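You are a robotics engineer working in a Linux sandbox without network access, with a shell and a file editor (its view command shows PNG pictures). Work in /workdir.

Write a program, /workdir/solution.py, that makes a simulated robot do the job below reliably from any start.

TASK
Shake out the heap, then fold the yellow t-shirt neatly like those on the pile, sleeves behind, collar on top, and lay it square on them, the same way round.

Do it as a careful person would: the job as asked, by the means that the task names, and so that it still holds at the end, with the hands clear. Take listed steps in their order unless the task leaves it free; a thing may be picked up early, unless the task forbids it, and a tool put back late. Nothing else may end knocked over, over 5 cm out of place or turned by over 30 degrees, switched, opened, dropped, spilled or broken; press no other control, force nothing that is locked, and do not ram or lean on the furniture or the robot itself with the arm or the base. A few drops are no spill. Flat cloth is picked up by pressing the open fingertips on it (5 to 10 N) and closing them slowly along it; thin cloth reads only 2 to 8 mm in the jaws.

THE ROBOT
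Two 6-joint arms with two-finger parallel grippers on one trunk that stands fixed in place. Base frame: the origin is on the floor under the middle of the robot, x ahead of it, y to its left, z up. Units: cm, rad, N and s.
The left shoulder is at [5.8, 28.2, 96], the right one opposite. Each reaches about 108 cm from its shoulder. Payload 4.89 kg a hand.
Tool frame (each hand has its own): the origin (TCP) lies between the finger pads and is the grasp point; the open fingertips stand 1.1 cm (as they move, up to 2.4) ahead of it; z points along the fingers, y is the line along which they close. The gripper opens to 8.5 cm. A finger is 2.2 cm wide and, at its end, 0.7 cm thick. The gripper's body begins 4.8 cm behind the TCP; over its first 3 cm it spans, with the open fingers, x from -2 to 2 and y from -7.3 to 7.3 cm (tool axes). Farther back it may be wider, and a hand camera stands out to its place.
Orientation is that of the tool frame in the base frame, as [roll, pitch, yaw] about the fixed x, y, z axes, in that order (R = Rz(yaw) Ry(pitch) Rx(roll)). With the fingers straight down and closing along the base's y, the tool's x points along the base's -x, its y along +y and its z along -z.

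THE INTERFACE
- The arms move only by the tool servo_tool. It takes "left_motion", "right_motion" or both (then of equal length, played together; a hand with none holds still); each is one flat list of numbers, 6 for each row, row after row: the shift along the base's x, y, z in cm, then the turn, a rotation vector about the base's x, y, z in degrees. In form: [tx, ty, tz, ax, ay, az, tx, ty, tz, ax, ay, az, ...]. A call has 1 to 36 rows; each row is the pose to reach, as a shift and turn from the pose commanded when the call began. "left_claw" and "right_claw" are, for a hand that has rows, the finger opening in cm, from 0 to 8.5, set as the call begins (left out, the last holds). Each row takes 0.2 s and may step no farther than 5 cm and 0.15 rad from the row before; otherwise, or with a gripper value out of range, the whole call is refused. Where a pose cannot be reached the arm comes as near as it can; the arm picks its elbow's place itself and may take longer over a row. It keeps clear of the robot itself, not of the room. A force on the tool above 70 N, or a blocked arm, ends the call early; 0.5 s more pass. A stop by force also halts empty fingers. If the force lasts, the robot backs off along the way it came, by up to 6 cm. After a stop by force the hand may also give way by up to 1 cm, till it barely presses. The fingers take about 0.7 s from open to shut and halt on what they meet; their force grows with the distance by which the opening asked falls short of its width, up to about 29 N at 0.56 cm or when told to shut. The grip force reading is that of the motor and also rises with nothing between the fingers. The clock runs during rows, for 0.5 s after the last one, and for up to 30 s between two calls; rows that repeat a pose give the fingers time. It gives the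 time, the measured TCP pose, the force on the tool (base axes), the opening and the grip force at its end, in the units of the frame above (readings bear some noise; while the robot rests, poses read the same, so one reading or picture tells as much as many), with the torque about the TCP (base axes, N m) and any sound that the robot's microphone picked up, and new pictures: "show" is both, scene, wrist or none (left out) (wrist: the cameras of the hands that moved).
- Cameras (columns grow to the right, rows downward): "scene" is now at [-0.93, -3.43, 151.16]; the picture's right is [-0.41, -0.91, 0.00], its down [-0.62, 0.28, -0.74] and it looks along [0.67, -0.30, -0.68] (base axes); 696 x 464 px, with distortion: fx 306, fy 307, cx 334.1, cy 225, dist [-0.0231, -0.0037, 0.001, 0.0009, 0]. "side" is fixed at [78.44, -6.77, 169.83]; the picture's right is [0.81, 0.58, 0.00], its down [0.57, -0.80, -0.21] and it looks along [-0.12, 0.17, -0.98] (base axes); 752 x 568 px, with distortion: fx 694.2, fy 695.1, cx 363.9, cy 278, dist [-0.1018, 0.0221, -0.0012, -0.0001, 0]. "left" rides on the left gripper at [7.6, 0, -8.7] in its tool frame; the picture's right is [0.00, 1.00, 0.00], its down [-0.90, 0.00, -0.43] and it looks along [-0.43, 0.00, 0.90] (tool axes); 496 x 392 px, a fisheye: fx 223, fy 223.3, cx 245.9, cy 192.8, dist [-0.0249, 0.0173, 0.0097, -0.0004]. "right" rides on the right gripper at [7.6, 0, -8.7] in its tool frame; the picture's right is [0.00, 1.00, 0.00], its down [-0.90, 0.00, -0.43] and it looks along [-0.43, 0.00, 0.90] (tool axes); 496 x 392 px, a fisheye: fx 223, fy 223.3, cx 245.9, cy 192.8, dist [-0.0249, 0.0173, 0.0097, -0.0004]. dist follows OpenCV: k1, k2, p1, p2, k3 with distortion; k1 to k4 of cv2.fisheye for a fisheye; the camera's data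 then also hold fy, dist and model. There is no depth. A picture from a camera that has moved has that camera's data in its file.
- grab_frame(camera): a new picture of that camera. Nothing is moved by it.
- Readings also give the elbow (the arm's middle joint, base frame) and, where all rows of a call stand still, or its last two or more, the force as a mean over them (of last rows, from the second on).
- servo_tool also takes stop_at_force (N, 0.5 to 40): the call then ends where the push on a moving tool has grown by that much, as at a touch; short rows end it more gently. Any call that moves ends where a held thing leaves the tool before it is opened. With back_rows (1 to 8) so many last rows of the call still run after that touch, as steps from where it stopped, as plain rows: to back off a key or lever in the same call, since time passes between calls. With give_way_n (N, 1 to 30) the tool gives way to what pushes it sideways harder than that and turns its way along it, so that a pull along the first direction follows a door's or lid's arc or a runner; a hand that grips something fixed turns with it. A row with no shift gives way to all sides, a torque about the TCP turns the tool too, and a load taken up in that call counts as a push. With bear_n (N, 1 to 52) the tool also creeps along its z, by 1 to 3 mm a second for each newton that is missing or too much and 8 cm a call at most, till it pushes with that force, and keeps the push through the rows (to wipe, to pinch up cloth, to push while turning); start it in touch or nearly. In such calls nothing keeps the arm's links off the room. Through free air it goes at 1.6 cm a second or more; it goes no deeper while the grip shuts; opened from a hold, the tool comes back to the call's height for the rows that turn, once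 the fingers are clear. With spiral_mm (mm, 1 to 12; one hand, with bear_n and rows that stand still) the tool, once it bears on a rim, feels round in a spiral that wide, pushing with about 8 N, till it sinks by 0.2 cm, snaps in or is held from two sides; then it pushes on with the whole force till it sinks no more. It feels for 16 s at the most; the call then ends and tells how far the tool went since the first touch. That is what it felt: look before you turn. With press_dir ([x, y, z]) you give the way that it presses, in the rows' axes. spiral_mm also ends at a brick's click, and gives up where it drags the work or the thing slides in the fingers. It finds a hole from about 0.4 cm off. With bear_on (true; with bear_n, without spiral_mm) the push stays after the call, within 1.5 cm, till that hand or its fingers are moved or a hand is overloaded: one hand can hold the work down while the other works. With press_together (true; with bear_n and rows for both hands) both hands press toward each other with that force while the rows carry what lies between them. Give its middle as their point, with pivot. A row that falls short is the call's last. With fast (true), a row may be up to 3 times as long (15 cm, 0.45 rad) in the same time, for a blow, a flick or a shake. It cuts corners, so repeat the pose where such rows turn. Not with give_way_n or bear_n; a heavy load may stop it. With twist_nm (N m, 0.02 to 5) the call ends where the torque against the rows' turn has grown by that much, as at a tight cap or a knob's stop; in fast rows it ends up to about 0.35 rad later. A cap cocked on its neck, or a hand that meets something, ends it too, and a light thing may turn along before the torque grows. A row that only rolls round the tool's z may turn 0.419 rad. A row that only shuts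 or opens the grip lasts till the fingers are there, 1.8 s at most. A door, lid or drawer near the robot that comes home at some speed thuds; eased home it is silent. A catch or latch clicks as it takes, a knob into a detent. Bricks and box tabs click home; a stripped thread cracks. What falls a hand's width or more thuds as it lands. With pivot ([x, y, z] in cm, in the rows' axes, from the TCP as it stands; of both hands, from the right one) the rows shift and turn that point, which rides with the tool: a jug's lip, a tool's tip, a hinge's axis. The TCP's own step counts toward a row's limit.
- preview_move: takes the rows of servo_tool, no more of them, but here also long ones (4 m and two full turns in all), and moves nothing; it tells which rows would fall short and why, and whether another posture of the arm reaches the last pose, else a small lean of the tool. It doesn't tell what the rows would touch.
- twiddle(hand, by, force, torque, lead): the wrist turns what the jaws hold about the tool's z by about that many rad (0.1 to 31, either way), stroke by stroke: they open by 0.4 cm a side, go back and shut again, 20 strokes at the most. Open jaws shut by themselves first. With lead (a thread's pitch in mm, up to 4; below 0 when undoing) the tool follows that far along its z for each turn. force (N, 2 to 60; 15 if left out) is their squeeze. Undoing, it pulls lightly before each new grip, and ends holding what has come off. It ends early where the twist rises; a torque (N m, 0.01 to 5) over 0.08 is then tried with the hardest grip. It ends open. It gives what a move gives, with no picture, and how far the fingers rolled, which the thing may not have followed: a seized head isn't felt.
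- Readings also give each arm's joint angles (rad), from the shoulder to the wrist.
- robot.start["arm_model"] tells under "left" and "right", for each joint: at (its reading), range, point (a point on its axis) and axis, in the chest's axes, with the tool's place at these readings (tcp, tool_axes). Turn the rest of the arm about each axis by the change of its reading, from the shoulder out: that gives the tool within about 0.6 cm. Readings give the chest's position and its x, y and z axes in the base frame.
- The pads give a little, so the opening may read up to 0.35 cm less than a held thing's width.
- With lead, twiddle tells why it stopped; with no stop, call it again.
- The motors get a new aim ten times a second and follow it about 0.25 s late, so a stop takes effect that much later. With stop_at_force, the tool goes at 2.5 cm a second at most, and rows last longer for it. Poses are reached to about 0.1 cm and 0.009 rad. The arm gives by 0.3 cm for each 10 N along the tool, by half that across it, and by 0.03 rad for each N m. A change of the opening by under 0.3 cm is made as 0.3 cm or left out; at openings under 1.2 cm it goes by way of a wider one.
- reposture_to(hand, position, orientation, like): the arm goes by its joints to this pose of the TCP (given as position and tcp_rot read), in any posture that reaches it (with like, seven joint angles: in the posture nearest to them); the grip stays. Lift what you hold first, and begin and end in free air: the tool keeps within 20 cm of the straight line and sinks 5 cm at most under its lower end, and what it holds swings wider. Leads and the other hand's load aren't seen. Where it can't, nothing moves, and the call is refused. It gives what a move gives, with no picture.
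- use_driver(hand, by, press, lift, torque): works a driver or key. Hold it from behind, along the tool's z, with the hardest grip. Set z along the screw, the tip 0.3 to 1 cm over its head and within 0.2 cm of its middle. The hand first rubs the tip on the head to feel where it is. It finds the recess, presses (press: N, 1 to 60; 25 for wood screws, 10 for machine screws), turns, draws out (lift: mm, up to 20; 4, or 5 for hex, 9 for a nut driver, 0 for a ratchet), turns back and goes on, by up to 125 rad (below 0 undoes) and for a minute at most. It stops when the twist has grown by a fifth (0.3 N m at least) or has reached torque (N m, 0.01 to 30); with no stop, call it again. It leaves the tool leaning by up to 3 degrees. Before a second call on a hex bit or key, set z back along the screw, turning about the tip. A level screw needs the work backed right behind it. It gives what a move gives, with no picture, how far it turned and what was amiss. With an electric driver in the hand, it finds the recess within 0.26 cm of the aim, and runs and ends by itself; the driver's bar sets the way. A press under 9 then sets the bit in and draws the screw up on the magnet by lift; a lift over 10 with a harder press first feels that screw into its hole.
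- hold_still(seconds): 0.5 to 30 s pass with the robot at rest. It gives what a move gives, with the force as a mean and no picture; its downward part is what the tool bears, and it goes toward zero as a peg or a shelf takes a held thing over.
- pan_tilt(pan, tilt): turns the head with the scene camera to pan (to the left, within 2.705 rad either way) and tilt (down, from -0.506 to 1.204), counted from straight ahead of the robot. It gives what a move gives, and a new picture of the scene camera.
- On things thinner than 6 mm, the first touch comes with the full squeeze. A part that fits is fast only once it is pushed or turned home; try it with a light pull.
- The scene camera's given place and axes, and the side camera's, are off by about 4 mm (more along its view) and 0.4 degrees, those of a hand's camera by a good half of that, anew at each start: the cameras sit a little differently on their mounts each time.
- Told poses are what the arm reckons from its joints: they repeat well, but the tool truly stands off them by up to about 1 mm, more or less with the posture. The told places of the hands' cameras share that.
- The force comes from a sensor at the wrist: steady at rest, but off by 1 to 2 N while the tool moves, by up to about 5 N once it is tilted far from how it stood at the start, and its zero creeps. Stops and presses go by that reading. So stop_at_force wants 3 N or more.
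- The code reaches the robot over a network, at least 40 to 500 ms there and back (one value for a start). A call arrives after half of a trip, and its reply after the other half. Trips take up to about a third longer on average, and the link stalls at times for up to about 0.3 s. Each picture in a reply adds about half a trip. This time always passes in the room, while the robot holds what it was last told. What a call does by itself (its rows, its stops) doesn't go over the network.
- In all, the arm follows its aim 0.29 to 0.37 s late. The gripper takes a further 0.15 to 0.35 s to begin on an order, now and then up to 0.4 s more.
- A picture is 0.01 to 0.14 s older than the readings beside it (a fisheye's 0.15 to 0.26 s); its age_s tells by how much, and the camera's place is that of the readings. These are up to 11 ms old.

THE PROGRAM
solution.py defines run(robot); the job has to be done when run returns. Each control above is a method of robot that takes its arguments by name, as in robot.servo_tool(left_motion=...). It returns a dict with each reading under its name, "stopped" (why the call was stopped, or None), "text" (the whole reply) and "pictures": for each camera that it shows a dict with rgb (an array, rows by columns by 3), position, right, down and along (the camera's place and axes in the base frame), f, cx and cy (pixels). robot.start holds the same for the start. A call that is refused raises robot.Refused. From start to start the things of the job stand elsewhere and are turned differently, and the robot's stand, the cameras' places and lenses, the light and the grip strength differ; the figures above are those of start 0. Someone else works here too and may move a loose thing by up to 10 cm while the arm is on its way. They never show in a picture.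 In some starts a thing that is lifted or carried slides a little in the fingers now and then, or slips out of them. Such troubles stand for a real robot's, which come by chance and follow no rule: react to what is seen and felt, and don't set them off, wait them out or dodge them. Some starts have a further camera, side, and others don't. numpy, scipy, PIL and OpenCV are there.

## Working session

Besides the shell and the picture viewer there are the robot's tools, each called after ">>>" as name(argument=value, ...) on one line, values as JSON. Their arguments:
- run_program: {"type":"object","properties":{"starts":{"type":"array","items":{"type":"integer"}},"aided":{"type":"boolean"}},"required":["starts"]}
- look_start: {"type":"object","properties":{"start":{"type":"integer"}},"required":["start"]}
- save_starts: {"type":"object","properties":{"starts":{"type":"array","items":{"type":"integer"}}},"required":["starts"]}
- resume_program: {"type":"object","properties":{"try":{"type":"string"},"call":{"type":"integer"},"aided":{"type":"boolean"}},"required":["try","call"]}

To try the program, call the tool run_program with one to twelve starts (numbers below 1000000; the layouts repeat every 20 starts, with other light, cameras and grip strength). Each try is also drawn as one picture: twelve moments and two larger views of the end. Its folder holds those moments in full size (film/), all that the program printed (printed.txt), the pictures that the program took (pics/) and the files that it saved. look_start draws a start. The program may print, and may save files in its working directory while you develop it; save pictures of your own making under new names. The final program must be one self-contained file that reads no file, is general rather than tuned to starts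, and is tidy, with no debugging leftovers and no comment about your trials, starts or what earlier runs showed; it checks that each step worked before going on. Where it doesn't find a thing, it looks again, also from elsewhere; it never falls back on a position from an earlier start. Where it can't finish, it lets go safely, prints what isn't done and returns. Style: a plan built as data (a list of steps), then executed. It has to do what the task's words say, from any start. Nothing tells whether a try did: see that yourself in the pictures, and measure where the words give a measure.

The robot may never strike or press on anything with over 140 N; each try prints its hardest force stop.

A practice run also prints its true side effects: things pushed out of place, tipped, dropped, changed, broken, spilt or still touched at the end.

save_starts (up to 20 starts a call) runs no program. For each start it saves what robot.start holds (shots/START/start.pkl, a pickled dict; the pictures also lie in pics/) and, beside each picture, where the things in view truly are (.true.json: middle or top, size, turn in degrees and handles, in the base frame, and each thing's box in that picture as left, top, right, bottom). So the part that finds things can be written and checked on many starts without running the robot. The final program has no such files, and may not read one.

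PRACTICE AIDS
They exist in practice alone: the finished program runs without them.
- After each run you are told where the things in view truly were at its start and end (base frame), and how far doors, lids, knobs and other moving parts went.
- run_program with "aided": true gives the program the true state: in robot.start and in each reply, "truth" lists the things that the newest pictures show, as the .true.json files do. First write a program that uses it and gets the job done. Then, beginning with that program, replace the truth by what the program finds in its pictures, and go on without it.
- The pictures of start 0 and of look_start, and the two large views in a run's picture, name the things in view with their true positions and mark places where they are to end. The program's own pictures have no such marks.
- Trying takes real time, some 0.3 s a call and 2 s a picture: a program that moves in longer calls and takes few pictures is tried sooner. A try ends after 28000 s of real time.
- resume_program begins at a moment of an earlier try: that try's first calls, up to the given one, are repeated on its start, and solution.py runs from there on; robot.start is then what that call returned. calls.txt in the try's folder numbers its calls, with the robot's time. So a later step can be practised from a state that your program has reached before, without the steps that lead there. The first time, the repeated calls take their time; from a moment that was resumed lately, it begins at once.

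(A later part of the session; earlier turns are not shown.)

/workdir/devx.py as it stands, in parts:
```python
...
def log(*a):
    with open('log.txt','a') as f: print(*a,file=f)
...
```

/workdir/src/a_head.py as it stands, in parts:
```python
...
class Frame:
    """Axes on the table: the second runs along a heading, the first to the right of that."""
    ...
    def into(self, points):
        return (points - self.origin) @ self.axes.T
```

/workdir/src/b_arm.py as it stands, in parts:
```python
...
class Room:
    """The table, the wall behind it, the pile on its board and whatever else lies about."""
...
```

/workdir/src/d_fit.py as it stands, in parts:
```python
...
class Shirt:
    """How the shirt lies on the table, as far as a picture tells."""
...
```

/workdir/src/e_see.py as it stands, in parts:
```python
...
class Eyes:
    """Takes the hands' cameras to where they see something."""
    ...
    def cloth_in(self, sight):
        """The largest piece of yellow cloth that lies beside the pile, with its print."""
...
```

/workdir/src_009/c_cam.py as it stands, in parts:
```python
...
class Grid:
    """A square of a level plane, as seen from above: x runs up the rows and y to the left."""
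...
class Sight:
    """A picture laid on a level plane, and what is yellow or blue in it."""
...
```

View /workdir/tmp/a.png

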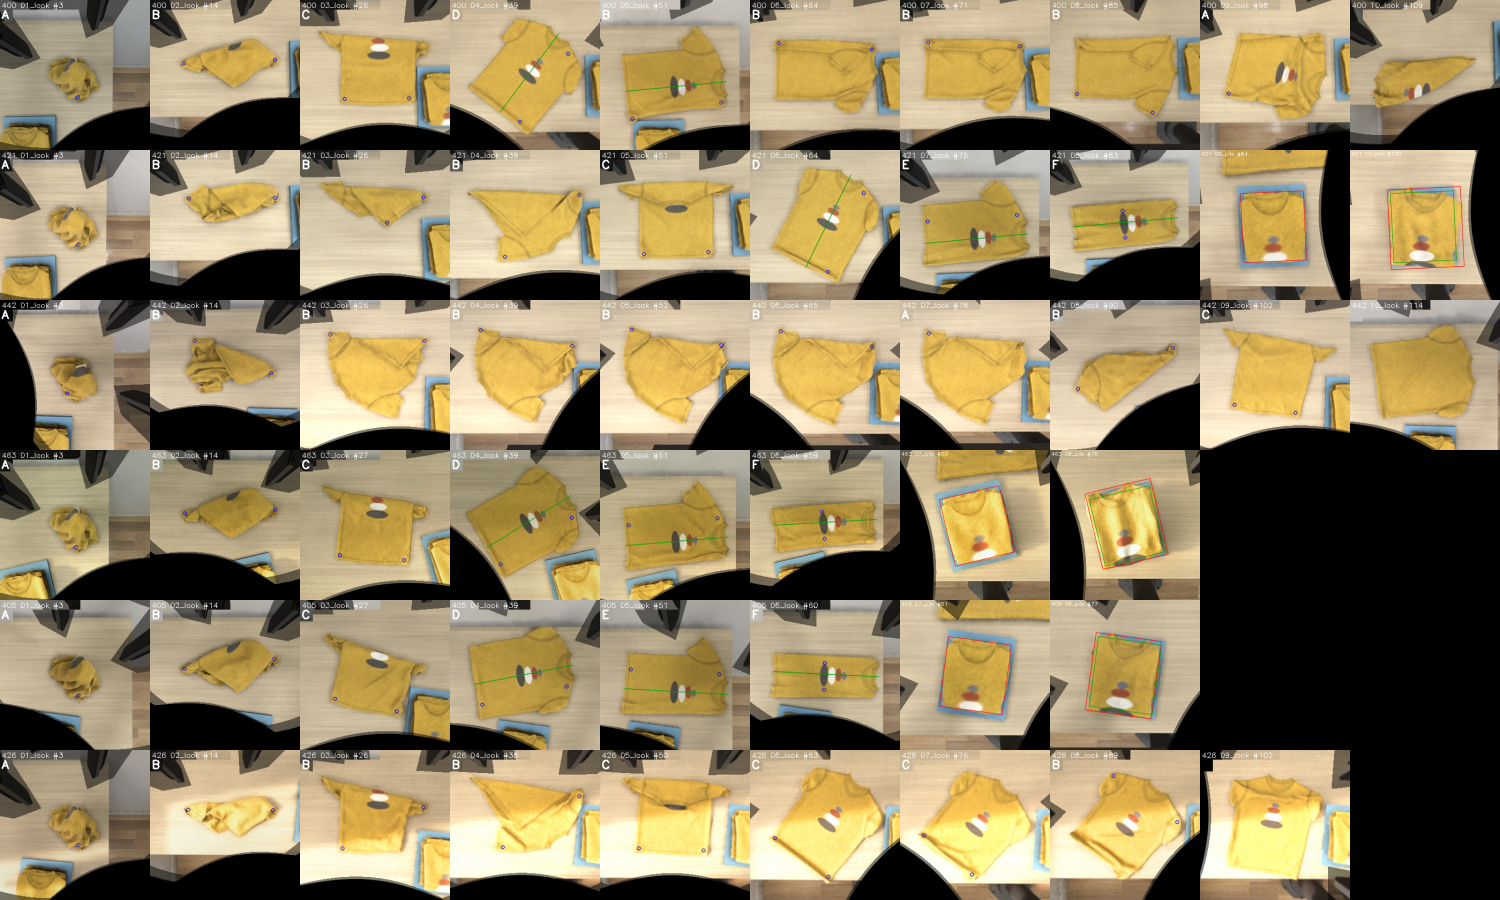

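View /workdir/tmp/b.png

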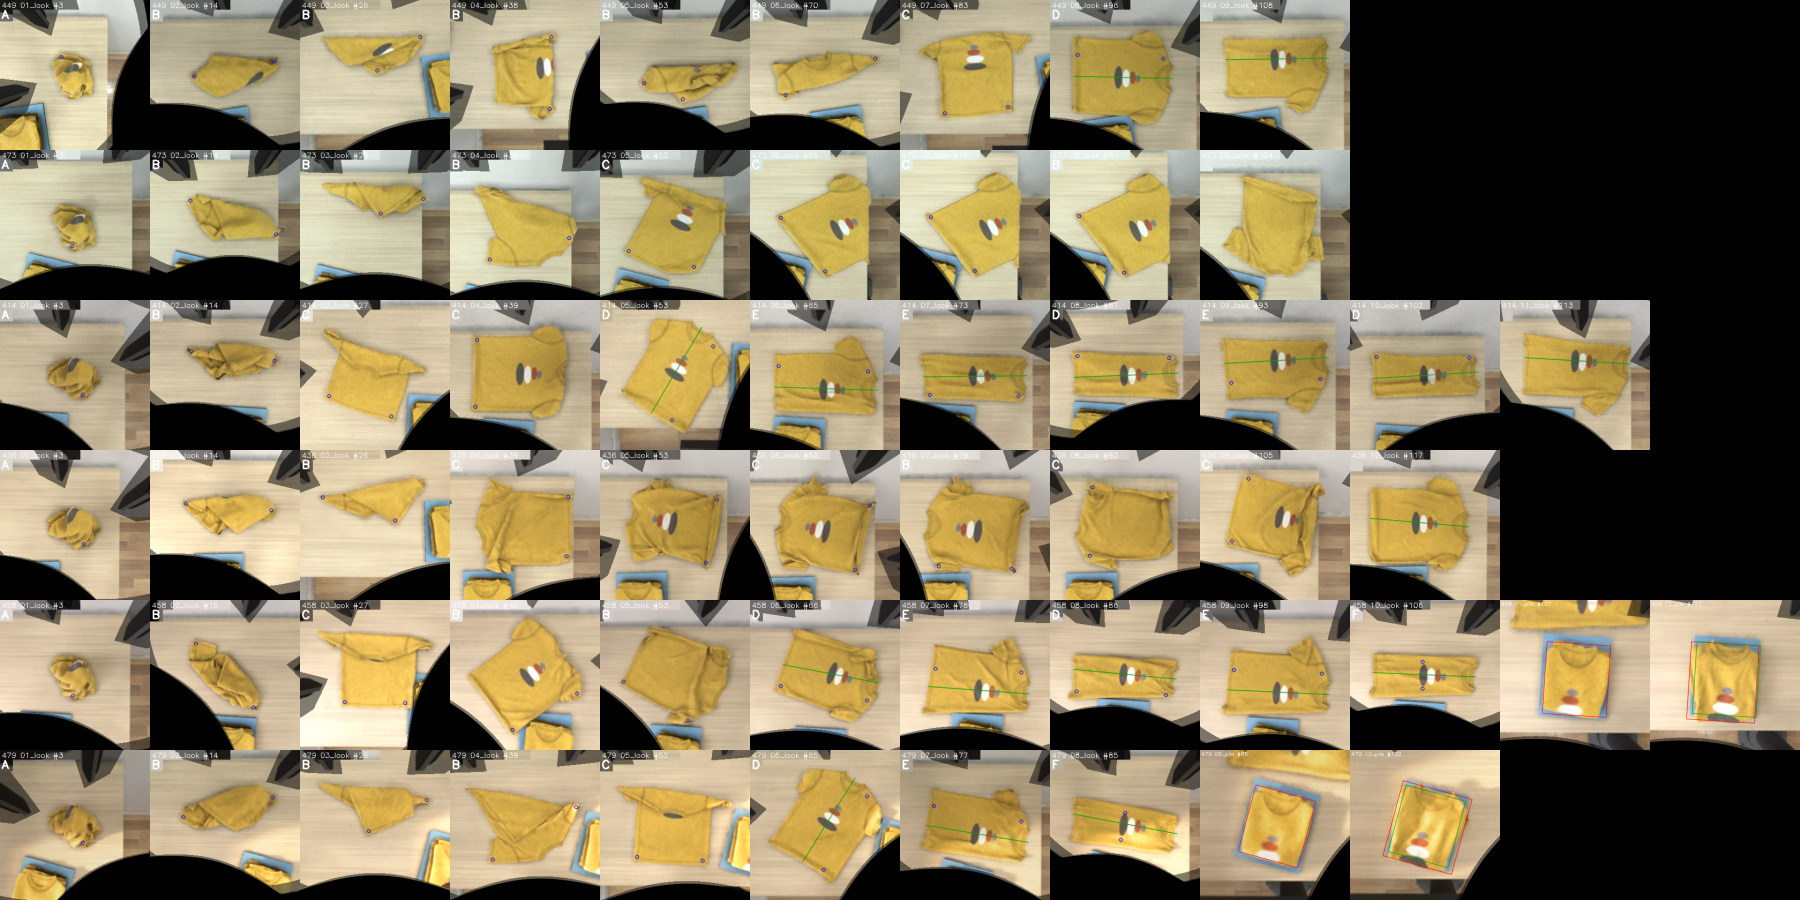

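```bash
cd /workdir; python3 - <<'EOF'
import cv2,glob,numpy as np
rows=[]
for k in (421,463,405,458,479):
    fs=sorted(glob.glob(f'runs/015_start{k}/*_pile.png')); rows.append(np.vstack([cv2.imread(f) for f in fs]))
cv2.imwrite('tmp/a.png',np.hstack(rows))
EOF
ls runs/015_start463 runs/015_start463/film; for k in 421 463 405 458 479; do echo == $k; grep -A18 '^STEP F' runs/015_start$k/log.txt | cut -c1-260 | grep -v own; done
```

```text
runs/015_start463:
01_look.pkl
01_look.png
02_look.pkl
02_look.png
03_look.pkl
03_look.png
04_look.pkl
04_look.png
05_look.pkl
05_look.png
06_look.pkl
06_look.png
07_pile.pkl
07_pile.png
08_pile.pkl
08_pile.png
calls.txt
core.py
film
film.png
log.txt
pics
printed.txt
solution.py

runs/015_start463/film:
00_0s.png
01_22s.png
02_34s.png
03_58s.png
04_76s.png
05_91s.png
06_111s.png
07_124s.png
08_149s.png
09_180s.png
10_200s.png
11_226s.png
== 421
STEP F pts [[85.5, 6.0], [72.9, 4.9]] marks [[-6.3, 0.0], [6.3, 0.0]] pinch {'left': [86.0, 6.0, 77.0, 5.0, -10.0, -1.0], 'right': [72.0, 5.0, 77.0, 5.0, 25.0, 2.0]} centre [39. 11.] angle 93 side -1.0 span 12.6
#85 servo 19 {'left_claw': 5.0, 'show': 'wrist'} c0.7 w2861 t283.1  |l [85.8, 6.0, 85.6] (5, -4, -3) F[-0.3, 0.5, 0.2] w5.0 |r [72.2, 4.8, 85.6] (5, 24, 2) F[0.3, 0.5, 0.4] w5.0
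#86 servo 3 {} c0.0 w2866 t284.6  |l [85.8, 6.0, 76.7] (5, -7, -2) F[0.1, 0.3, 1.8] w5.0 |r [72.2, 4.8, 76.8] (5, 24, 2) F[0.5, 0.9, 2.8] w5.04
#87 servo 2 {'bear_n': 7.3} c0.0 w2879 t285.8  |l [85.8, 6.0, 76.6] (5, -7, -2) F[-1.1, 0.5, 6.4] w5.0 |r [72.2, 4.8, 76.8] (5, 24, 2) F[0.1, 0.1, 5.7] w5.04
#88 servo 6 {'bear_n': 7.3, 'left_claw': 0.0} c0.0 w2992 t292.7  |l [85.8, 5.7, 76.9] (5, -6, -2) F[-0.3, 2.3, 8.2] w0.6 |r [72.2, 4.6, 77.1] (5, 25, 2) F[0.3, 2.1, 7.5] w0.68
#89 servo 2 {} c0.0 w3017 t293.9  |l [85.6, 6.0, 79.2] (5, -7, -2) F[-0.3, 0.0, 1.0] w0.6 |r [72.2, 4.7, 79.3] (5, 24, 2) F[0.3, 0.1, 0.0] w0.6
#90 servo 1 {'left_claw': 4.5} c0.0 w3036 t295.5  |l [85.6, 6.0, 79.2] (5, -7, -2) F[-0.1, 0.3, 0.6] w4.52 |r [72.2, 4.7, 79.3] (5, 24, 2) F[0.5, 0.2, 0.1] w4.52
#91 servo 1 {} c0.0 w3043 t296.6  |l [85.8, 6.0, 76.8] (5, -7, -2) F[-0.4, 0.9, 1.9] w4.52 |r [72.3, 4.8, 76.8] (5, 24, 2) F[-0.9, -0.4, 5.2] w4.52
#92 servo 2 {'bear_n': 5.3} c0.0 w3060 t297.8  |l [85.8, 6.0, 76.7] (5, -7, -2) F[0.0, 0.4, 4.0] w4.52 |r [72.3, 4.8, 76.8] (5, 24, 2) F[-0.6, -0.3, 5.3] w4.52
#93 servo 6 {'bear_n': 5.3, 'left_claw': 0.0} c0.0 w3118 t301.2  |l [85.8, 5.7, 76.9] (5, -7, -1) F[-1.1, 1.4, 5.3] w0.64 |r [72.3, 4.6, 77.1] (5, 25, 2) F[0.0, 2.6, 6.2] w0.72
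#94 servo 1 {} c0.0 w3136 t302.2  |l [85.7, 6.0, 78.0] (5, -7, -2) F[-0.3, 0.3, 0.3] w0.64 |r [72.3, 4.7, 78.0] (4, 25, 2) F[0.6, 0.6, -0.1] w0.68
#95 servo 34 {} c0.3 w3268 t310.2  |l [63.9, 18.5, 106.5] (122, 0, 0) F[0.3, -1.3, -0.4] w0.64 |r [64.6, 5.0, 106.6] (93, 6, 16) F[-0.8, 1.1, 0.3] w0.68
#96 servo 4 {} c0.2 w3295 t312.0  |l [64.0, 18.0, 105.7] (122, 0, -5) F[0.4, 0.2, -0.2] w0.64 |r [64.6, 5.4, 105.6] (92, 13, 11) F[-0.6, -0.2, -0.2] w0.68
#97 servo 17 {} c0.0 w3356 t316.2  |l [39.0, 16.8, 83.4] (92, 9, -7) F[1.5, 0.1, -0.2] w0.64 |r [39.6, 4.2, 83.5] (92, -9, 21) F[-1.6, -0.8, 1.5] w0.68
#98 servo 1 {'left_claw': 5.0} c0.0 w3375 t318.0  |l [39.0, 16.8, 83.4] (93, 9, -7) F[1.1, -0.3, -0.1] w5.0 |r [39.7, 4.2, 83.5] (92, -9, 21) F[-2.3, -0.6, 1.0] w5.0
#99 servo 2 {} c0.0 w3387 t319.2  |l [39.0, 16.8, 92.4] (93, 9, -7) F[0.7, 0.0, -0.2] w5.0 |r [39.6, 4.2, 92.4] (92, -9, 21) F[-2.1, -0.8, 0.2] w5.0
#100 servo 14 {'left_claw': 8.5, 'show': 'wrist'} c0.0 w3394 t322.8  |l [48.6, 71.9, 108.0] (34, 0, 0) F[0.5, -0.1, 0.1] w8.52 |r [45.0, 18.7, 106.0] (96, 0, 0) F[-0.5, -0.4, 0.6] w8.48
== 463
STEP F pts [[82.5, 4.6], [69.9, 3.5]] marks [[-6.3, 0.0], [6.3, 0.0]] pinch {'left': [83.0, 5.0, 77.0, -175.0, -5.0, -0.0], 'right': [69.0, 3.0, 77.0, 5.0, 20.0, 2.0]} centre [38. 10.] angle 103 side -1.0 span 12.6
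#61 servo 15 {'left_claw': 5.0, 'show': 'wrist'} c0.7 w1848 t188.5  |l [82.6, 4.5, 85.7] (-174, -4, 0) F[0.6, -0.2, 0.9] w5.02 |r [69.4, 3.4, 85.8] (5, 20, 1) F[0.3, -0.8, -0.7] w5.05
#62 servo 3 {} c0.0 w1857 t189.9  |l [82.6, 4.6, 76.8] (-174, -5, 0) F[0.5, 0.2, 0.4] w5.02 |r [69.4, 3.5, 76.7] (5, 20, 1) F[1.3, 0.3, 1.9] w5.05
#63 servo 2 {'bear_n': 7.1} c0.0 w1881 t191.0  |l [82.6, 4.6, 76.6] (-174, -4, 0) F[-1.2, 0.8, 6.2] w5.05 |r [69.4, 3.5, 76.7] (5, 20, 1) F[1.3, 0.0, 5.0] w5.05
#64 servo 6 {'bear_n': 7.1, 'left_claw': 0.0} c0.0 w2019 t197.7  |l [82.7, 4.4, 76.9] (-174, -5, 0) F[-0.6, 1.8, 7.5] w0.72 |r [69.4, 3.3, 77.0] (4, 20, 1) F[0.7, 2.2, 7.1] w0.8
#65 servo 2 {} c0.0 w2035 t198.8  |l [82.6, 4.5, 79.2] (-175, -5, 0) F[0.0, -0.1, 0.3] w0.68 |r [69.4, 3.3, 79.3] (5, 19, 1) F[0.8, -0.2, -1.7] w0.68
#66 servo 1 {'left_claw': 4.5} c0.0 w2051 t200.3  |l [82.6, 4.5, 79.3] (-175, -5, 0) F[0.5, 0.1, 0.6] w4.48 |r [69.4, 3.3, 79.3] (5, 19, 1) F[0.8, -0.5, -1.6] w4.48
#67 servo 1 {} c0.0 w2061 t201.2  |l [82.6, 4.6, 76.7] (-174, -4, 0) F[-0.4, 0.3, 1.3] w4.48 |r [69.4, 3.4, 76.8] (5, 19, 1) F[0.6, -0.7, 1.5] w4.48
#68 servo 2 {'bear_n': 4.5} c0.0 w2082 t202.3  |l [82.6, 4.6, 76.7] (-174, -4, 0) F[-0.1, 0.4, 3.4] w4.48 |r [69.4, 3.4, 76.8] (5, 20, 1) F[1.0, -0.8, 4.4] w4.52
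#69 servo 6 {'bear_n': 4.5, 'left_claw': 0.0} c0.0 w2163 t205.8  |l [82.7, 4.4, 77.0] (-174, -4, 0) F[-0.4, 1.3, 4.9] w0.76 |r [69.4, 3.2, 77.0] (4, 19, 1) F[0.2, 1.6, 4.4] w0.76
#70 servo 1 {} c0.0 w2181 t206.7  |l [82.5, 4.5, 78.1] (-175, -4, 0) F[0.4, -0.4, 0.0] w0.72 |r [69.4, 3.3, 78.1] (5, 19, 1) F[0.5, -0.5, -1.2] w0.76
#71 servo 27 {} c0.3 w2299 t213.0  |l [61.3, 22.1, 107.3] (-76, 0, 0) F[0.2, -0.1, -0.2] w0.72 |r [64.2, 9.2, 107.5] (103, -2, 11) F[0.5, 0.3, -1.3] w0.68
#72 servo 4 {} c0.2 w2330 t214.7  |l [61.3, 21.8, 106.5] (-76, 0, 0) F[0.2, 0.1, -0.2] w0.68 |r [64.3, 9.5, 106.4] (103, -12, 13) F[-0.1, 0.3, -0.9] w0.68
#73 servo 17 {} c0.0 w2410 t218.8  |l [37.0, 16.0, 84.3] (-76, 0, 0) F[0.2, -0.1, -0.1] w0.72 |r [39.9, 3.7, 84.3] (103, 1, 18) F[0.8, 0.9, -1.1] w0.68
#74 servo 1 {'left_claw': 5.0} c0.0 w2432 t220.3  |l [37.0, 16.0, 84.3] (-76, 0, 0) F[0.2, 0.1, -0.1] w5.05 |r [39.9, 3.7, 84.3] (103, 1, 18) F[0.7, 1.1, -1.2] w5.05
#75 servo 2 {} c0.0 w2444 t221.4  |l [36.9, 16.0, 93.3] (-76, 0, 0) F[0.1, -0.5, 0.3] w5.05 |r [39.9, 3.7, 93.2] (103, 2, 18) F[0.1, 0.0, -1.5] w5.05
#76 servo 18 {'left_claw': 8.5, 'show': 'wrist'} c0.0 w2452 t225.7  |l [46.0, 3.7, 106.7] (-80, 0, 0) F[0.0, 0.1, 0.3] w8.51 |r [57.8, -46.6, 108.0] (-4, 0, 0) F[0.5, -0.1, -1.0] w8.51
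== 405
STEP F pts [[78.9, 7.5], [66.3, 7.8]] marks [[-6.3, 0.0], [6.3, 0.0]] pinch {'left': [79.0, 7.0, 77.0, -174.0, -10.0, -1.0], 'right': [66.0, 8.0, 77.0, -1.0, 15.0, -0.0]} centre [34. 19.] angle 82 side -1.0 span 12.6
#62 servo 31 {'left_claw': 5.0, 'show': 'wrist'} c1.3 w1959 t200.9  |l [79.1, 7.5, 85.6] (-173, -9, -1) F[0.3, 0.4, -0.5] w5.0 |r [65.9, 7.8, 85.6] (-1, 15, 0) F[-0.1, -0.2, -0.4] w5.04
#63 servo 3 {} c0.0 w1966 t202.6  |l [79.2, 7.5, 76.7] (-173, -9, -1) F[0.4, 0.6, -0.1] w5.04 |r [65.9, 7.8, 76.8] (-1, 15, 0) F[0.0, -0.8, 1.7] w5.04
#64 servo 2 {'bear_n': 6.5} c0.0 w1983 t203.8  |l [79.2, 7.5, 76.6] (-173, -9, 0) F[-1.6, 0.8, 8.0] w5.08 |r [65.9, 7.8, 76.7] (-1, 15, 0) F[-0.5, -1.4, 5.3] w5.04
#65 servo 6 {'bear_n': 6.5, 'left_claw': 0.0} c0.0 w2066 t208.1  |l [79.2, 7.2, 76.9] (-173, -9, 0) F[-0.1, 2.4, 6.7] w0.36 |r [65.9, 7.6, 77.0] (-1, 15, 0) F[0.1, 1.7, 6.7] w0.68
#66 servo 2 {} c0.0 w2091 t209.3  |l [79.1, 7.4, 79.2] (-174, -10, -1) F[0.0, 0.3, -0.7] w0.36 |r [65.9, 7.6, 79.3] (-1, 15, 0) F[-0.1, -0.5, -0.8] w0.65
#67 servo 1 {'left_claw': 4.5} c0.0 w2111 t210.9  |l [79.1, 7.4, 79.2] (-174, -10, -1) F[-0.3, 0.2, -0.5] w4.54 |r [65.9, 7.6, 79.3] (-1, 15, 0) F[0.1, -0.7, -0.5] w4.57
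#68 servo 1 {} c0.0 w2120 t212.0  |l [79.3, 7.5, 76.7] (-173, -10, -1) F[-0.7, -0.3, 1.6] w4.54 |r [65.9, 7.9, 76.8] (-1, 15, 0) F[-0.2, -1.7, 3.3] w4.57
#69 servo 2 {'bear_n': 4.5} c0.0 w2138 t213.2  |l [79.3, 7.5, 76.7] (-173, -10, -1) F[-1.0, 0.0, 3.8] w4.54 |r [65.9, 7.9, 76.8] (-1, 15, 0) F[-0.2, -1.9, 3.5] w4.57
#70 servo 6 {'bear_n': 4.5, 'left_claw': 0.0} c0.0 w2207 t217.3  |l [79.3, 7.3, 77.0] (-173, -9, -1) F[-0.1, 2.0, 4.9] w0.68 |r [65.9, 7.6, 77.1] (-1, 14, 0) F[-0.3, 0.6, 3.4] w0.72
#71 servo 1 {} c0.0 w2229 t218.3  |l [79.2, 7.4, 78.0] (-173, -10, 0) F[0.0, -0.2, -1.5] w0.68 |r [65.9, 7.7, 78.0] (-1, 14, 0) F[0.1, -0.4, -0.3] w0.72
#72 servo 26 {} c0.2 w2356 t224.6  |l [59.8, 22.6, 106.5] (-91, 0, 0) F[0.1, 0.0, -0.3] w0.68 |r [58.0, 9.5, 106.6] (81, 8, 8) F[-0.3, 0.5, -0.9] w0.68
#73 servo 4 {} c0.2 w2388 t226.4  |l [59.8, 22.2, 105.6] (-90, 5, -2) F[-1.1, 0.7, -0.1] w0.68 |r [58.0, 9.8, 105.6] (82, -2, 11) F[-0.2, 0.2, 0.1] w0.68
#74 servo 17 {} c0.0 w2469 t230.8  |l [35.0, 25.8, 83.4] (-90, 0, 0) F[-0.3, 0.4, 0.2] w0.68 |r [33.3, 13.2, 83.5] (82, 7, 16) F[0.1, -0.1, 0.2] w0.72
#75 servo 1 {'left_claw': 5.0} c0.0 w2498 t232.6  |l [35.0, 25.8, 83.4] (-90, 0, 0) F[-0.7, 0.5, 0.2] w5.08 |r [33.3, 13.2, 83.5] (82, 7, 16) F[-0.2, 0.0, 0.3] w5.0
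#76 servo 2 {} c0.0 w2514 t233.8  |l [35.0, 25.8, 92.4] (-90, 0, 0) F[-0.1, -0.2, 0.0] w5.08 |r [33.3, 13.2, 92.4] (82, 7, 16) F[-0.6, -0.3, 0.1] w5.0
#77 servo 18 {'left_claw': 8.5, 'show': 'wrist'} c0.0 w2525 t238.3  |l [48.6, 71.8, 108.0] (34, 0, 0) F[-0.3, 0.4, 0.1] w8.53 |r [43.0, 18.4, 105.9] (58, 0, 0) F[-0.4, 0.0, 0.1] w8.5
== 458
STEP F pts [[79.8, 33.7], [67.2, 33.6]] marks [[-6.3, 0.0], [6.3, 0.0]] pinch {'left': [80.0, 34.0, 77.0, 0.0, -15.0, -0.0], 'right': [67.0, 33.0, 77.0, 15.0, 19.0, 5.0]} centre [36. 36.] angle 86 side -1.0 span 12.6
#108 servo 20 {'left_claw': 5.0, 'show': 'wrist'} c0.7 w3204 t337.9  |l [80.3, 33.7, 85.7] (0, -15, 0) F[0.5, -0.5, 1.0] w4.99 |r [66.7, 33.5, 85.6] (15, 21, 7) F[-0.9, -0.1, -0.3] w4.99
#109 servo 3 {} c0.0 w3218 t340.1  |l [80.2, 33.6, 76.7] (0, -14, 0) F[-0.3, 0.8, 3.2] w4.99 |r [66.7, 33.5, 76.8] (14, 19, 5) F[-0.2, 0.0, 0.6] w4.99
#110 servo 2 {'bear_n': 7.3} c0.0 w3229 t341.2  |l [80.2, 33.6, 76.7] (0, -14, 0) F[-0.9, 0.3, 6.9] w4.99 |r [66.7, 33.5, 76.7] (14, 19, 5) F[-0.7, -1.5, 7.7] w4.99
#111 servo 6 {'bear_n': 7.3, 'left_claw': 0.0} c0.0 w3336 t347.9  |l [80.2, 33.3, 77.0] (0, -14, 0) F[0.4, 2.4, 9.2] w0.61 |r [66.7, 33.3, 76.9] (14, 19, 5) F[0.8, 1.3, 6.7] w0.67
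#112 servo 2 {} c0.0 w3356 t349.5  |l [80.2, 33.6, 79.3] (0, -14, 0) F[0.6, -0.1, 0.8] w0.51 |r [66.7, 33.4, 79.2] (15, 18, 4) F[-0.1, 0.1, -0.7] w0.67
#113 servo 1 {'left_claw': 4.5} c0.0 w3366 t351.0  |l [80.2, 33.6, 79.3] (0, -14, 0) F[0.3, 0.1, 0.7] w4.51 |r [66.7, 33.4, 79.2] (15, 18, 4) F[-0.1, -0.1, -0.4] w4.48
#114 servo 1 {} c0.0 w3369 t351.9  |l [80.2, 33.7, 76.8] (0, -15, 0) F[0.3, 0.0, 2.9] w4.51 |r [66.7, 33.5, 76.8] (15, 19, 5) F[-0.5, -1.1, 1.3] w4.48
#115 servo 2 {'bear_n': 5.2} c0.0 w3377 t352.9  |l [80.2, 33.7, 76.8] (0, -15, 0) F[0.5, -0.1, 3.6] w4.51 |r [66.7, 33.5, 76.8] (15, 19, 5) F[0.2, -0.6, 3.6] w4.48
#116 servo 6 {'bear_n': 5.2, 'left_claw': 0.0} c0.0 w3416 t356.6  |l [80.3, 33.4, 77.0] (0, -15, 0) F[-0.2, 1.7, 5.2] w0.67 |r [66.7, 33.3, 77.0] (15, 19, 5) F[0.7, 0.9, 5.1] w0.67
#117 servo 1 {} c0.0 w3426 t357.6  |l [80.2, 33.6, 78.2] (0, -15, 0) F[0.5, -0.2, 0.4] w0.64 |r [66.7, 33.4, 78.1] (15, 19, 5) F[0.4, -0.2, -0.5] w0.67
#118 servo 26 {} c0.2 w3480 t364.6  |l [61.8, 41.2, 107.1] (85, 0, 0) F[-0.6, -0.7, 0.2] w0.64 |r [61.0, 27.6, 107.0] (100, 4, 29) F[-0.1, 2.0, 0.5] w0.67
#119 servo 5 {} c0.1 w3495 t366.4  |l [61.9, 40.6, 106.0] (85, 0, 0) F[-0.5, 0.4, 1.0] w0.64 |r [61.0, 28.0, 106.1] (100, -12, 33) F[-1.3, 0.7, 1.9] w0.67
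#120 servo 18 {} c0.0 w3530 t370.8  |l [36.8, 42.2, 84.0] (85, -5, -10) F[0.7, 0.6, 1.4] w0.64 |r [36.0, 29.6, 83.9] (100, 9, 22) F[0.1, 0.1, 0.3] w0.67
#121 servo 1 {'left_claw': 5.0} c0.0 w3549 t373.2  |l [36.8, 42.2, 84.0] (85, -6, -10) F[-0.1, 0.7, 0.9] w5.06 |r [36.0, 29.6, 83.9] (100, 8, 22) F[-0.3, 0.2, 0.7] w5.06
#122 servo 2 {} c0.0 w3556 t374.3  |l [36.9, 42.2, 92.9] (85, -6, -10) F[0.2, 1.0, -0.1] w5.06 |r [36.0, 29.7, 92.8] (100, 8, 22) F[-0.5, 0.1, 0.3] w5.06
#123 servo 19 {'left_claw': 8.5, 'show': 'wrist'} c0.0 w3565 t378.8  |l [50.6, 35.2, 111.4] (-8, 0, 0) F[-0.6, 0.0, 0.9] w8.51 |r [57.8, -46.6, 108.0] (-5, 0, 0) F[0.4, 0.3, 0.2] w8.51
== 479
STEP F pts [[76.0, 0.8], [63.6, 2.7]] marks [[-6.3, 0.0], [6.3, 0.0]] pinch {'left': [76.0, 1.0, 77.0, -9.0, -15.0, 2.0], 'right': [63.0, 3.0, 77.0, -9.0, 20.0, -3.0]} centre [32. 10.] angle 75 side -1.0 span 12.6
#87 servo 19 {'left_claw': 5.0, 'show': 'wrist'} c1.5 w2748 t279.7  |l [76.4, 0.7, 85.6] (-8, -14, 2) F[-0.1, -0.3, 0.4] w4.99 |r [63.1, 2.8, 85.7] (-8, 19, -2) F[0.8, -1.4, -0.7] w4.99
#88 servo 3 {} c0.0 w2753 t281.2  |l [76.5, 0.7, 76.8] (-8, -15, 2) F[0.4, -0.6, 1.7] w4.99 |r [63.0, 2.8, 76.8] (-8, 19, -3) F[1.0, -1.3, 0.8] w4.99
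#89 servo 2 {'bear_n': 6.8} c0.0 w2764 t282.4  |l [76.5, 0.7, 76.7] (-8, -14, 2) F[-0.6, 0.2, 5.6] w4.99 |r [63.0, 2.8, 76.7] (-8, 19, -3) F[0.3, -1.6, 4.9] w5.05
#90 servo 6 {'bear_n': 6.8, 'left_claw': 0.0} c0.0 w2875 t289.1  |l [76.4, 0.5, 77.0] (-8, -14, 2) F[0.7, 1.8, 7.0] w0.65 |r [63.0, 2.6, 77.0] (-8, 20, -2) F[1.0, 1.5, 6.5] w0.59
#91 servo 2 {} c0.0 w2894 t290.4  |l [76.4, 0.6, 79.4] (-8, -15, 2) F[0.0, -0.2, 0.2] w0.59 |r [63.0, 2.6, 79.2] (-8, 19, -3) F[0.9, -1.3, -1.6] w0.59
#92 servo 1 {'left_claw': 4.5} c0.0 w2905 t291.8  |l [76.4, 0.6, 79.4] (-8, -15, 2) F[0.3, -0.3, 0.4] w4.5 |r [63.0, 2.6, 79.2] (-8, 19, -3) F[0.8, -1.3, -1.6] w4.5
#93 servo 1 {} c0.0 w2910 t292.7  |l [76.5, 0.7, 76.8] (-8, -14, 2) F[-0.3, 0.0, 4.1] w4.53 |r [63.0, 2.8, 76.8] (-8, 19, -3) F[-0.6, -2.8, 5.4] w4.53
#94 servo 2 {'bear_n': 4.4} c0.0 w2920 t293.9  |l [76.5, 0.7, 76.8] (-8, -14, 2) F[-0.5, 0.2, 4.6] w4.53 |r [63.0, 2.8, 76.8] (-8, 19, -3) F[0.1, -2.3, 4.1] w4.53
#95 servo 6 {'bear_n': 4.4, 'left_claw': 0.0} c0.0 w2988 t297.6  |l [76.4, 0.5, 77.1] (-8, -14, 2) F[-0.1, 0.8, 3.8] w0.68 |r [63.0, 2.6, 77.0] (-9, 19, -3) F[0.8, 1.0, 4.6] w0.71
#96 servo 1 {} c0.0 w3011 t298.6  |l [76.4, 0.6, 78.2] (-8, -14, 2) F[-0.1, -0.4, 0.1] w0.68 |r [63.1, 2.6, 78.0] (-8, 19, -3) F[1.0, -0.7, -1.7] w0.71
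#97 servo 26 {} c0.2 w3124 t304.9  |l [58.3, 9.8, 107.5] (74, 0, -11) F[0.2, -0.5, 0.0] w0.68 |r [54.7, -3.2, 107.4] (74, 14, 11) F[1.1, -1.0, -1.7] w0.68
#98 servo 8 {} c0.2 w3161 t307.5  |l [58.2, 9.4, 106.4] (104, -5, -3) F[0.2, -0.4, 0.1] w0.65 |r [55.0, -2.8, 106.4] (74, 13, 11) F[1.1, -0.7, -1.2] w0.68
#99 servo 17 {} c0.0 w3237 t311.7  |l [34.1, 16.0, 84.3] (75, 3, -11) F[0.6, 0.0, -0.2] w0.65 |r [30.7, 3.8, 84.3] (74, 11, 21) F[1.2, -0.3, -1.5] w0.68
#100 servo 1 {'left_claw': 5.0} c0.0 w3266 t313.9  |l [34.2, 16.0, 84.3] (75, 3, -11) F[0.6, -0.1, -0.1] w5.05 |r [30.8, 3.8, 84.3] (74, 11, 21) F[1.1, -0.2, -1.4] w4.99
#101 servo 2 {} c0.0 w3281 t315.0  |l [34.1, 16.0, 93.3] (75, 3, -11) F[0.4, -0.1, -0.1] w5.05 |r [30.8, 3.8, 93.2] (74, 11, 21) F[0.5, -0.4, -1.2] w4.99
#102 servo 14 {'left_claw': 8.5, 'show': 'wrist'} c0.0 w3293 t318.6  |l [48.6, 71.8, 107.9] (34, 0, 0) F[0.3, -0.5, 0.3] w8.53 |r [43.7, 11.5, 111.8] (55, 0, 0) F[0.2, -0.5, -0.8] w8.49
```

View /workdir/tmp/a.png

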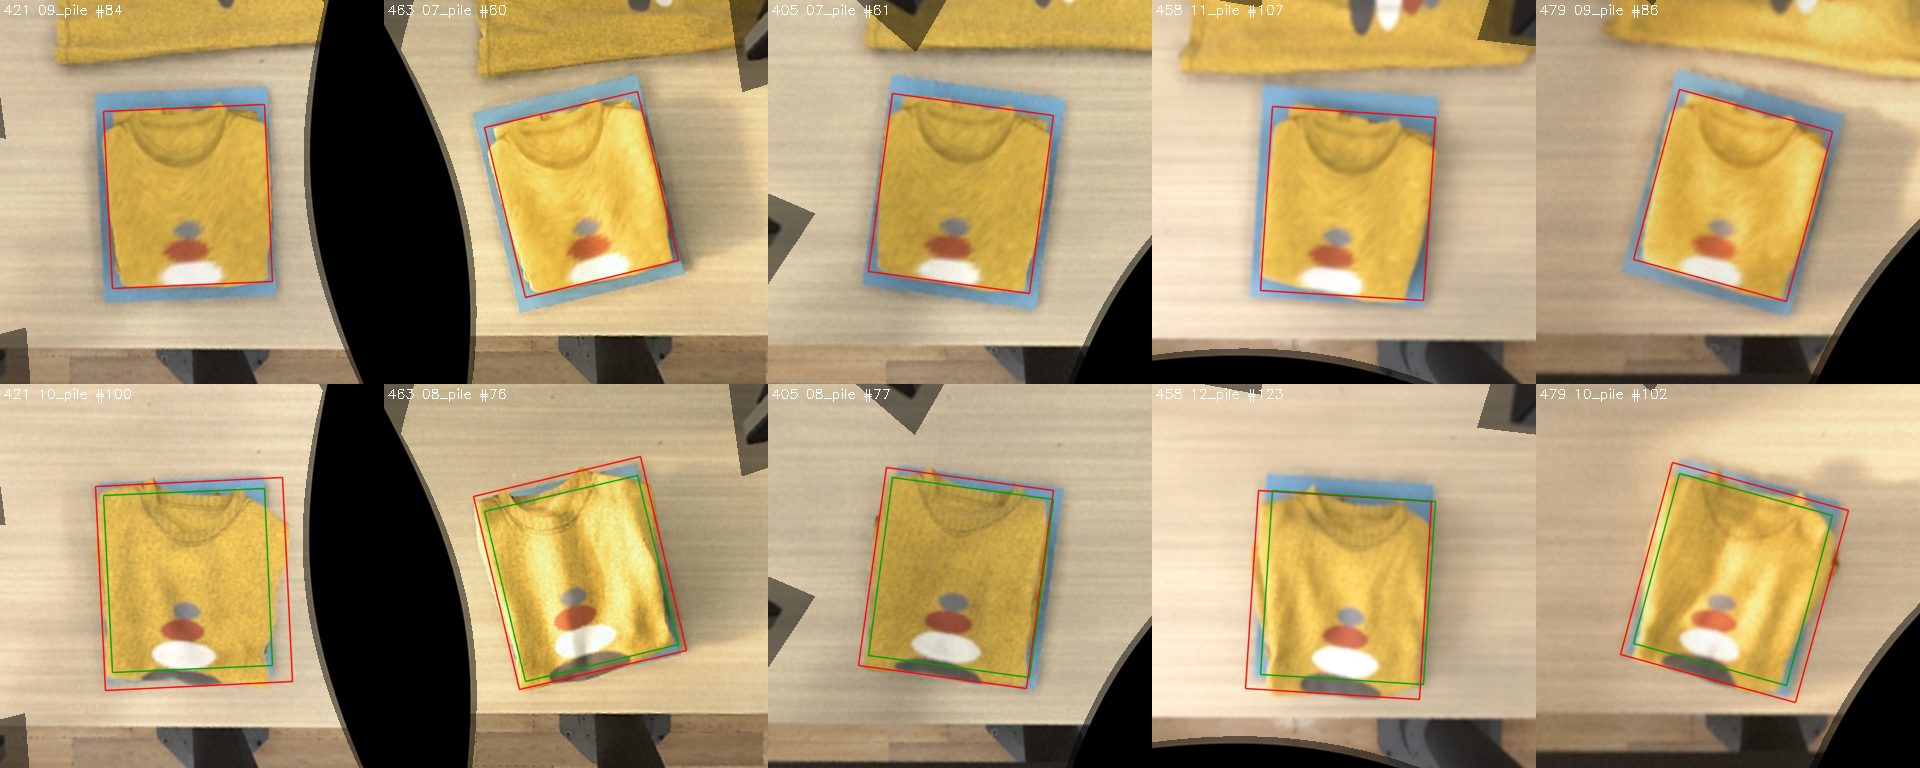

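```bash
cd /workdir; cat > tmp/hem.py <<'EOF'
import os,sys,glob
os.chdir('/workdir/tmp'); exec(open('/workdir/devx.py').read())
def load(f):
    d=pickle.load(open(f,'rb')); r=dict(d['room']); r['board']=Frame(r['board']['origin'],r['board']['yaw']); room=Room(**r)
    half=d['size']/d['scale']/2; sight=Sight(Grid(d['corner']-half,half,d['scale']),d['picture'],d['height'])
    class B: pass
    e=Eyes.__new__(Eyes); e.body=B(); e.body.room=room
    return d,room,Shirt(sight,e.cloth_in(sight))
if __name__=='__main__':
  for dr in sorted(glob.glob('/workdir/runs/'+sys.argv[1])):
    L=open(dr+'/log.txt').read().split('\n'); steps={}
    for i,l in enumerate(L):
        if l.startswith('LOOK '): steps[l.split()[1]]=next((x[5] for x in L[i:i+12] if x.startswith('STEP')),'-')
    for f in sorted(glob.glob(dr+'/*_look.pkl')):
        d,room,s=load(f); T=[t for t in d['truth'] or [] if t['name']=='yellow t-shirt']
        n=os.path.basename(f)[:-4]
        if s.area<850 and not s.front: continue
        o=''
        if T and s.front: C=np.array(T[0]['own_corners']); o=np.column_stack([s.front.into(C[:,:2]),C[:,2]-74]).round(1).tolist()
        print(dr.split('start')[1],n[:2],steps.get(n),'A%.0f'%s.area,'sk%.2f'%s.skirt_miss,'pr' if s.print_yaw is not None else '', *(['size %.1f'%s.size,*['%s b%.1f'%(l.round(1),b) for l,b in map(s.edge,SIDES)]] if s.front else []),o)
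EOF
python3 tmp/hem.py '015_*'
```

```text
400 03 C A1100 sk0.25  
400 04 D A1593 sk0.16 pr size 46.0 [16.  20.3] b4.6 [17.  20.1] b1.8 [[-19.7, 0.4, 0.2], [14.6, -0.3, 0.3], [17.4, 31.3, 0.6], [-17.3, 33.7, 0.6]]
400 05 B A1413 sk1.22 pr size 47.6 [12.8 10.4] b1.6 [14.7 24.4] b5.5 [[-17.9, -0.6, 0.2], [14.2, 1.5, 1.0], [-0.3, 36.1, 0.7], [-25.6, 35.2, 0.7]]
400 06 B A1308 sk1.55  
400 07 B A1302 sk1.50  
400 08 B A1361 sk1.20  
400 09 A A1453 sk1.16 pr 
405 03 C A972 sk0.53  
405 04 D A1602 sk0.21 pr size 47.2 [16.1 19.2] b3.3 [17.1 19.6] b1.7 [[-18.1, 1.4, 0.2], [15.7, -1.3, 0.5], [17.4, 31.5, 0.7], [-17.1, 33.4, 0.7]]
405 05 E A1353 sk1.46 pr size 48.6 [11.4  8.9] b0.3 [14.8 23.6] b5.6 [[-16.9, 0.4, 0.2], [6.2, -0.4, 0.4], [-4.7, 35.6, 0.8], [-25.2, 35.4, 1.0]]
405 06 F A930 sk1.86 pr size 49.2 [11.6  9.2] b0.3 [8.6 8.8] b0.2 [[-2.0, 0.0, 0.2], [6.8, 0.1, 0.4], [-4.7, 35.9, 0.1], [1.1, 36.3, 0.9]]
414 03 C A1079 sk0.32  
414 04 C A1547 sk0.23 pr 
414 05 D A1600 sk0.22 pr size 46.8 [17.4 19.9] b4.2 [15.6 20.1] b3.6 [[-17.4, 2.8, 0.2], [16.9, 0.4, -0.2], [17.4, 31.3, 0.8], [-16.1, 35.9, 0.1]]
414 06 E A1349 sk1.50 pr size 48.2 [10.5 11.1] b0.3 [14.  23.5] b6.6 [[-16.1, -0.9, 0.2], [4.9, 2.7, 1.2], [-0.6, 37.5, 0.7], [-23.5, 35.2, 0.1]]
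414 07 E A956 sk1.96 pr size 48.4 [ 9.5 12. ] b0.3 [10.6  8.1] b0.3 [[-5.6, -0.8, 0.2], [4.0, 2.7, 0.9], [-0.4, 37.9, 0.7], [-0.6, 34.6, 0.5]]
414 08 D A930 sk1.94 pr size 48.7 [ 7.7 11.3] b0.3 [11.8  7.8] b0.3 [[-7.3, -0.8, 0.2], [1.9, 2.1, 0.9], [-0.9, 39.6, 0.9], [-0.5, 34.7, 0.1]]
414 09 E A1316 sk1.43 pr size 48.7 [14.8 22.8] b5.1 [11.2  7.7] b0.4 [[-6.7, -1.4, 0.3], [16.8, 0.6, 1.2], [23.5, 36.3, 0.9], [6.6, 34.9, 0.1]]
414 10 D A912 sk1.82 pr size 49.3 [ 8.7 10. ] b0.3 [11.6  7.2] b0.5 [[-7.2, -0.8, 0.3], [2.3, 1.1, 0.5], [-2.1, 37.2, 1.4], [7.6, 35.5, 0.2]]
414 11 - A1317 sk1.45 pr size 49.4 [15.  22.7] b5.0 [11.   7.2] b0.4 [[-6.3, -1.1, 0.2], [16.7, 0.6, 1.1], [23.1, 35.8, 0.9], [8.2, 35.6, 0.1]]
421 04 B A1126 sk1.27  
421 05 C A1305 sk0.27  
421 06 D A1632 sk0.12 pr size 47.8 [16.1 19.4] b4.2 [17.4 19.7] b1.4 [[-18.6, 0.2, 0.8], [15.0, -0.1, 0.6], [16.8, 30.9, 0.7], [-14.9, 38.2, 0.1]]
421 07 E A1391 sk1.47 pr size 48.9 [10.4  9.8] b0.3 [15.9 24.1] b6.2 [[-17.5, 0.1, 1.1], [5.0, -0.8, 0.6], [-3.3, 34.1, 0.9], [-24.8, 35.9, 0.3]]
421 08 F A958 sk1.82 pr size 49.1 [11.3 10.2] b0.4 [9.3 8.9] b0.4 [[-3.5, -0.1, 0.2], [6.0, -0.1, 0.6], [-2.8, 34.2, 0.8], [0.6, 36.9, 0.6]]
426 03 B A939 sk1.26  
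426 04 B A1128 sk1.43  
426 05 C A1255 sk0.35  
426 06 C A1590 sk0.20  
426 07 C A1517 sk0.51  
426 08 B A1507 sk0.43  
426 09 - A1586 sk0.23  
436 04 C A1483 sk0.65  
436 05 C A1333 sk1.04 pr 
436 06 C A1422 sk0.55 pr 
436 07 B A1535 sk0.31 pr 
436 08 C A1398 sk0.88  
436 09 C A1406 sk0.41 pr 
436 10 - A1592 sk0.28 pr size 46.6 [19.5 19.3] b1.8 [13.2 21.2] b6.7 [[-12.8, 0.5, 0.2], [19.0, 1.7, 0.4], [19.6, 33.7, 0.8], [-16.8, 32.2, 0.3]]
442 03 B A1240 sk0.74  
442 04 B A1307 sk1.18  
442 05 B A1338 sk1.19  
442 06 B A1362 sk1.39  
442 07 A A1393 sk1.38  
442 09 C A1313 sk0.52  
442 10 - A1613 sk0.17  
449 07 C A1372 sk0.45 pr 
449 08 D A1632 sk0.25 pr size 46.6 [16.1 20.8] b3.6 [17.  20.8] b3.3 [[-18.4, 0.5, 0.2], [14.9, -1.0, 0.2], [17.6, 32.1, 0.5], [-19.0, 33.0, 0.1]]
449 09 - A1333 sk1.48 pr size 48.4 [15.6 23.9] b5.9 [9.7 9. ] b0.3 [[-4.1, -0.9, 0.2], [16.7, -0.7, 1.3], [23.8, 35.5, 0.1], [6.5, 37.0, 0.7]]
458 03 C A1222 sk0.73  
458 04 B A1508 sk0.55 pr 
458 05 B A1478 sk0.76  
458 06 D A1386 sk1.17 pr size 45.1 [12.4 21.2] b3.7 [18.1 13.7] b0.8 [[-14.1, 1.8, 0.8], [11.6, -2.2, 0.2], [14.4, 34.2, 0.8], [-13.3, 36.3, 1.3]]
458 07 E A1360 sk1.09 pr size 47.6 [12.   8.2] b0.4 [18.  21.9] b7.1 [[-19.5, 1.2, 0.5], [10.2, -2.0, 0.3], [-4.5, 32.4, 1.1], [-25.2, 36.7, 1.6]]
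458 08 D A891 sk1.89 pr size 48.4 [13.5  7.9] b0.4 [6.9 8.8] b0.5 [[1.5, 1.1, 0.2], [11.5, -1.2, 0.2], [-3.1, 32.8, 1.3], [-7.6, 39.7, 0.1]]
458 09 E A1357 sk1.34 pr size 48.0 [10.9  8. ] b0.4 [16.6 23.8] b4.3 [[-18.1, 0.7, 0.7], [8.2, -2.0, 0.8], [-6.1, 32.8, 0.8], [-26.2, 36.8, 1.6]]
458 10 F A886 sk1.86 pr size 48.2 [11.4  7.7] b0.3 [8.8 9.1] b0.3 [[-2.4, 0.4, 0.2], [8.9, -1.3, 0.8], [-6.5, 34.2, 0.3], [-0.9, 37.7, 0.8]]
463 03 C A1062 sk0.38  
463 04 D A1602 sk0.15 pr size 46.5 [15.8 19.7] b4.0 [17.6 19.8] b1.3 [[-19.0, 0.7, 0.3], [14.5, -0.6, 0.2], [17.6, 31.1, 0.5], [-16.9, 34.5, 0.3]]
463 05 E A1379 sk1.38 pr size 48.1 [11.   9.4] b0.3 [15.7 24.2] b5.6 [[-18.2, 0.0, 0.8], [6.0, -0.5, 0.7], [-1.3, 35.5, 1.0], [-26.4, 36.2, 1.0]]
463 06 F A919 sk1.88 pr size 48.2 [12.   9.9] b0.5 [7.9 8.8] b0.3 [[-0.9, -0.1, 0.2], [7.4, 0.6, 0.7], [-2.3, 36.3, 0.5], [-5.9, 36.4, 0.2]]
473 04 B A1095 sk1.44  
473 05 C A1385 sk0.86 pr 
473 06 C A1286 sk0.66 pr 
473 07 C A1311 sk0.76 pr 
473 08 B A1294 sk0.64 pr 
473 09 - A1450 sk0.57  
479 04 B A1097 sk1.36  
479 05 C A1251 sk0.19  
479 06 D A1618 sk0.29 pr size 46.3 [15.9 20.8] b3.4 [16.7 20.3] b3.5 [[-19.1, -0.5, 0.3], [15.4, -0.8, 0.8], [18.0, 31.9, 0.8], [-17.7, 32.4, 0.1]]
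479 07 E A1324 sk1.44 pr size 48.3 [10.9  9.6] b0.3 [16.1 20.7] b6.3 [[-17.9, -0.0, 0.4], [5.2, 1.7, 0.6], [-3.6, 35.6, 0.6], [-23.4, 36.9, 0.4]]
479 08 F A937 sk1.89 pr size 49.2 [12.4  9.6] b0.3 [8.1 8.8] b0.3 [[-1.5, -0.0, 0.2], [6.8, 2.7, 0.6], [-3.2, 36.1, 0.5], [0.9, 37.5, 0.5]]
```

```bash
cd /workdir; cat > tmp/pick.py <<'EOF'
# python3 tmp/pick.py out W cols run_start:nn ...
import sys,glob,cv2,numpy as np
out,W,n=sys.argv[1],int(sys.argv[2]),int(sys.argv[3]); ims=[]
for a in sys.argv[4:]:
    r,ns=a.split(':'); pre,k=r.split('_')
    for q in ns.split(','):
        f=glob.glob(f'/workdir/runs/{pre}_start{k}/{int(q):02d}_*.png')[0]; im=cv2.imread(f)
        if 'look' in f: t=im[:40,:150].copy(); im=im[52:-52,52:-52].copy(); im[:18,:150]=t[:18]; im[18:40,:24]=t[18:40,:24]
        ims.append(cv2.resize(im,(W,W),interpolation=cv2.INTER_CUBIC))
while len(ims)%n: ims.append(ims[0]*0)
cv2.imwrite(out,np.vstack([np.hstack(ims[i:i+n]) for i in range(0,len(ims),n)]))
EOF
python3 tmp/pick.py tmp/a.png 400 4 015_414:4,5,6,7,8,9,10,11 015_400:4,5 015_458:4,6; python3 tmp/pick.py tmp/b.png 400 4 015_426:3,5,6,7 015_436:4,5,6,7,8,9,10 015_442:3
```

```text
(no output)
```

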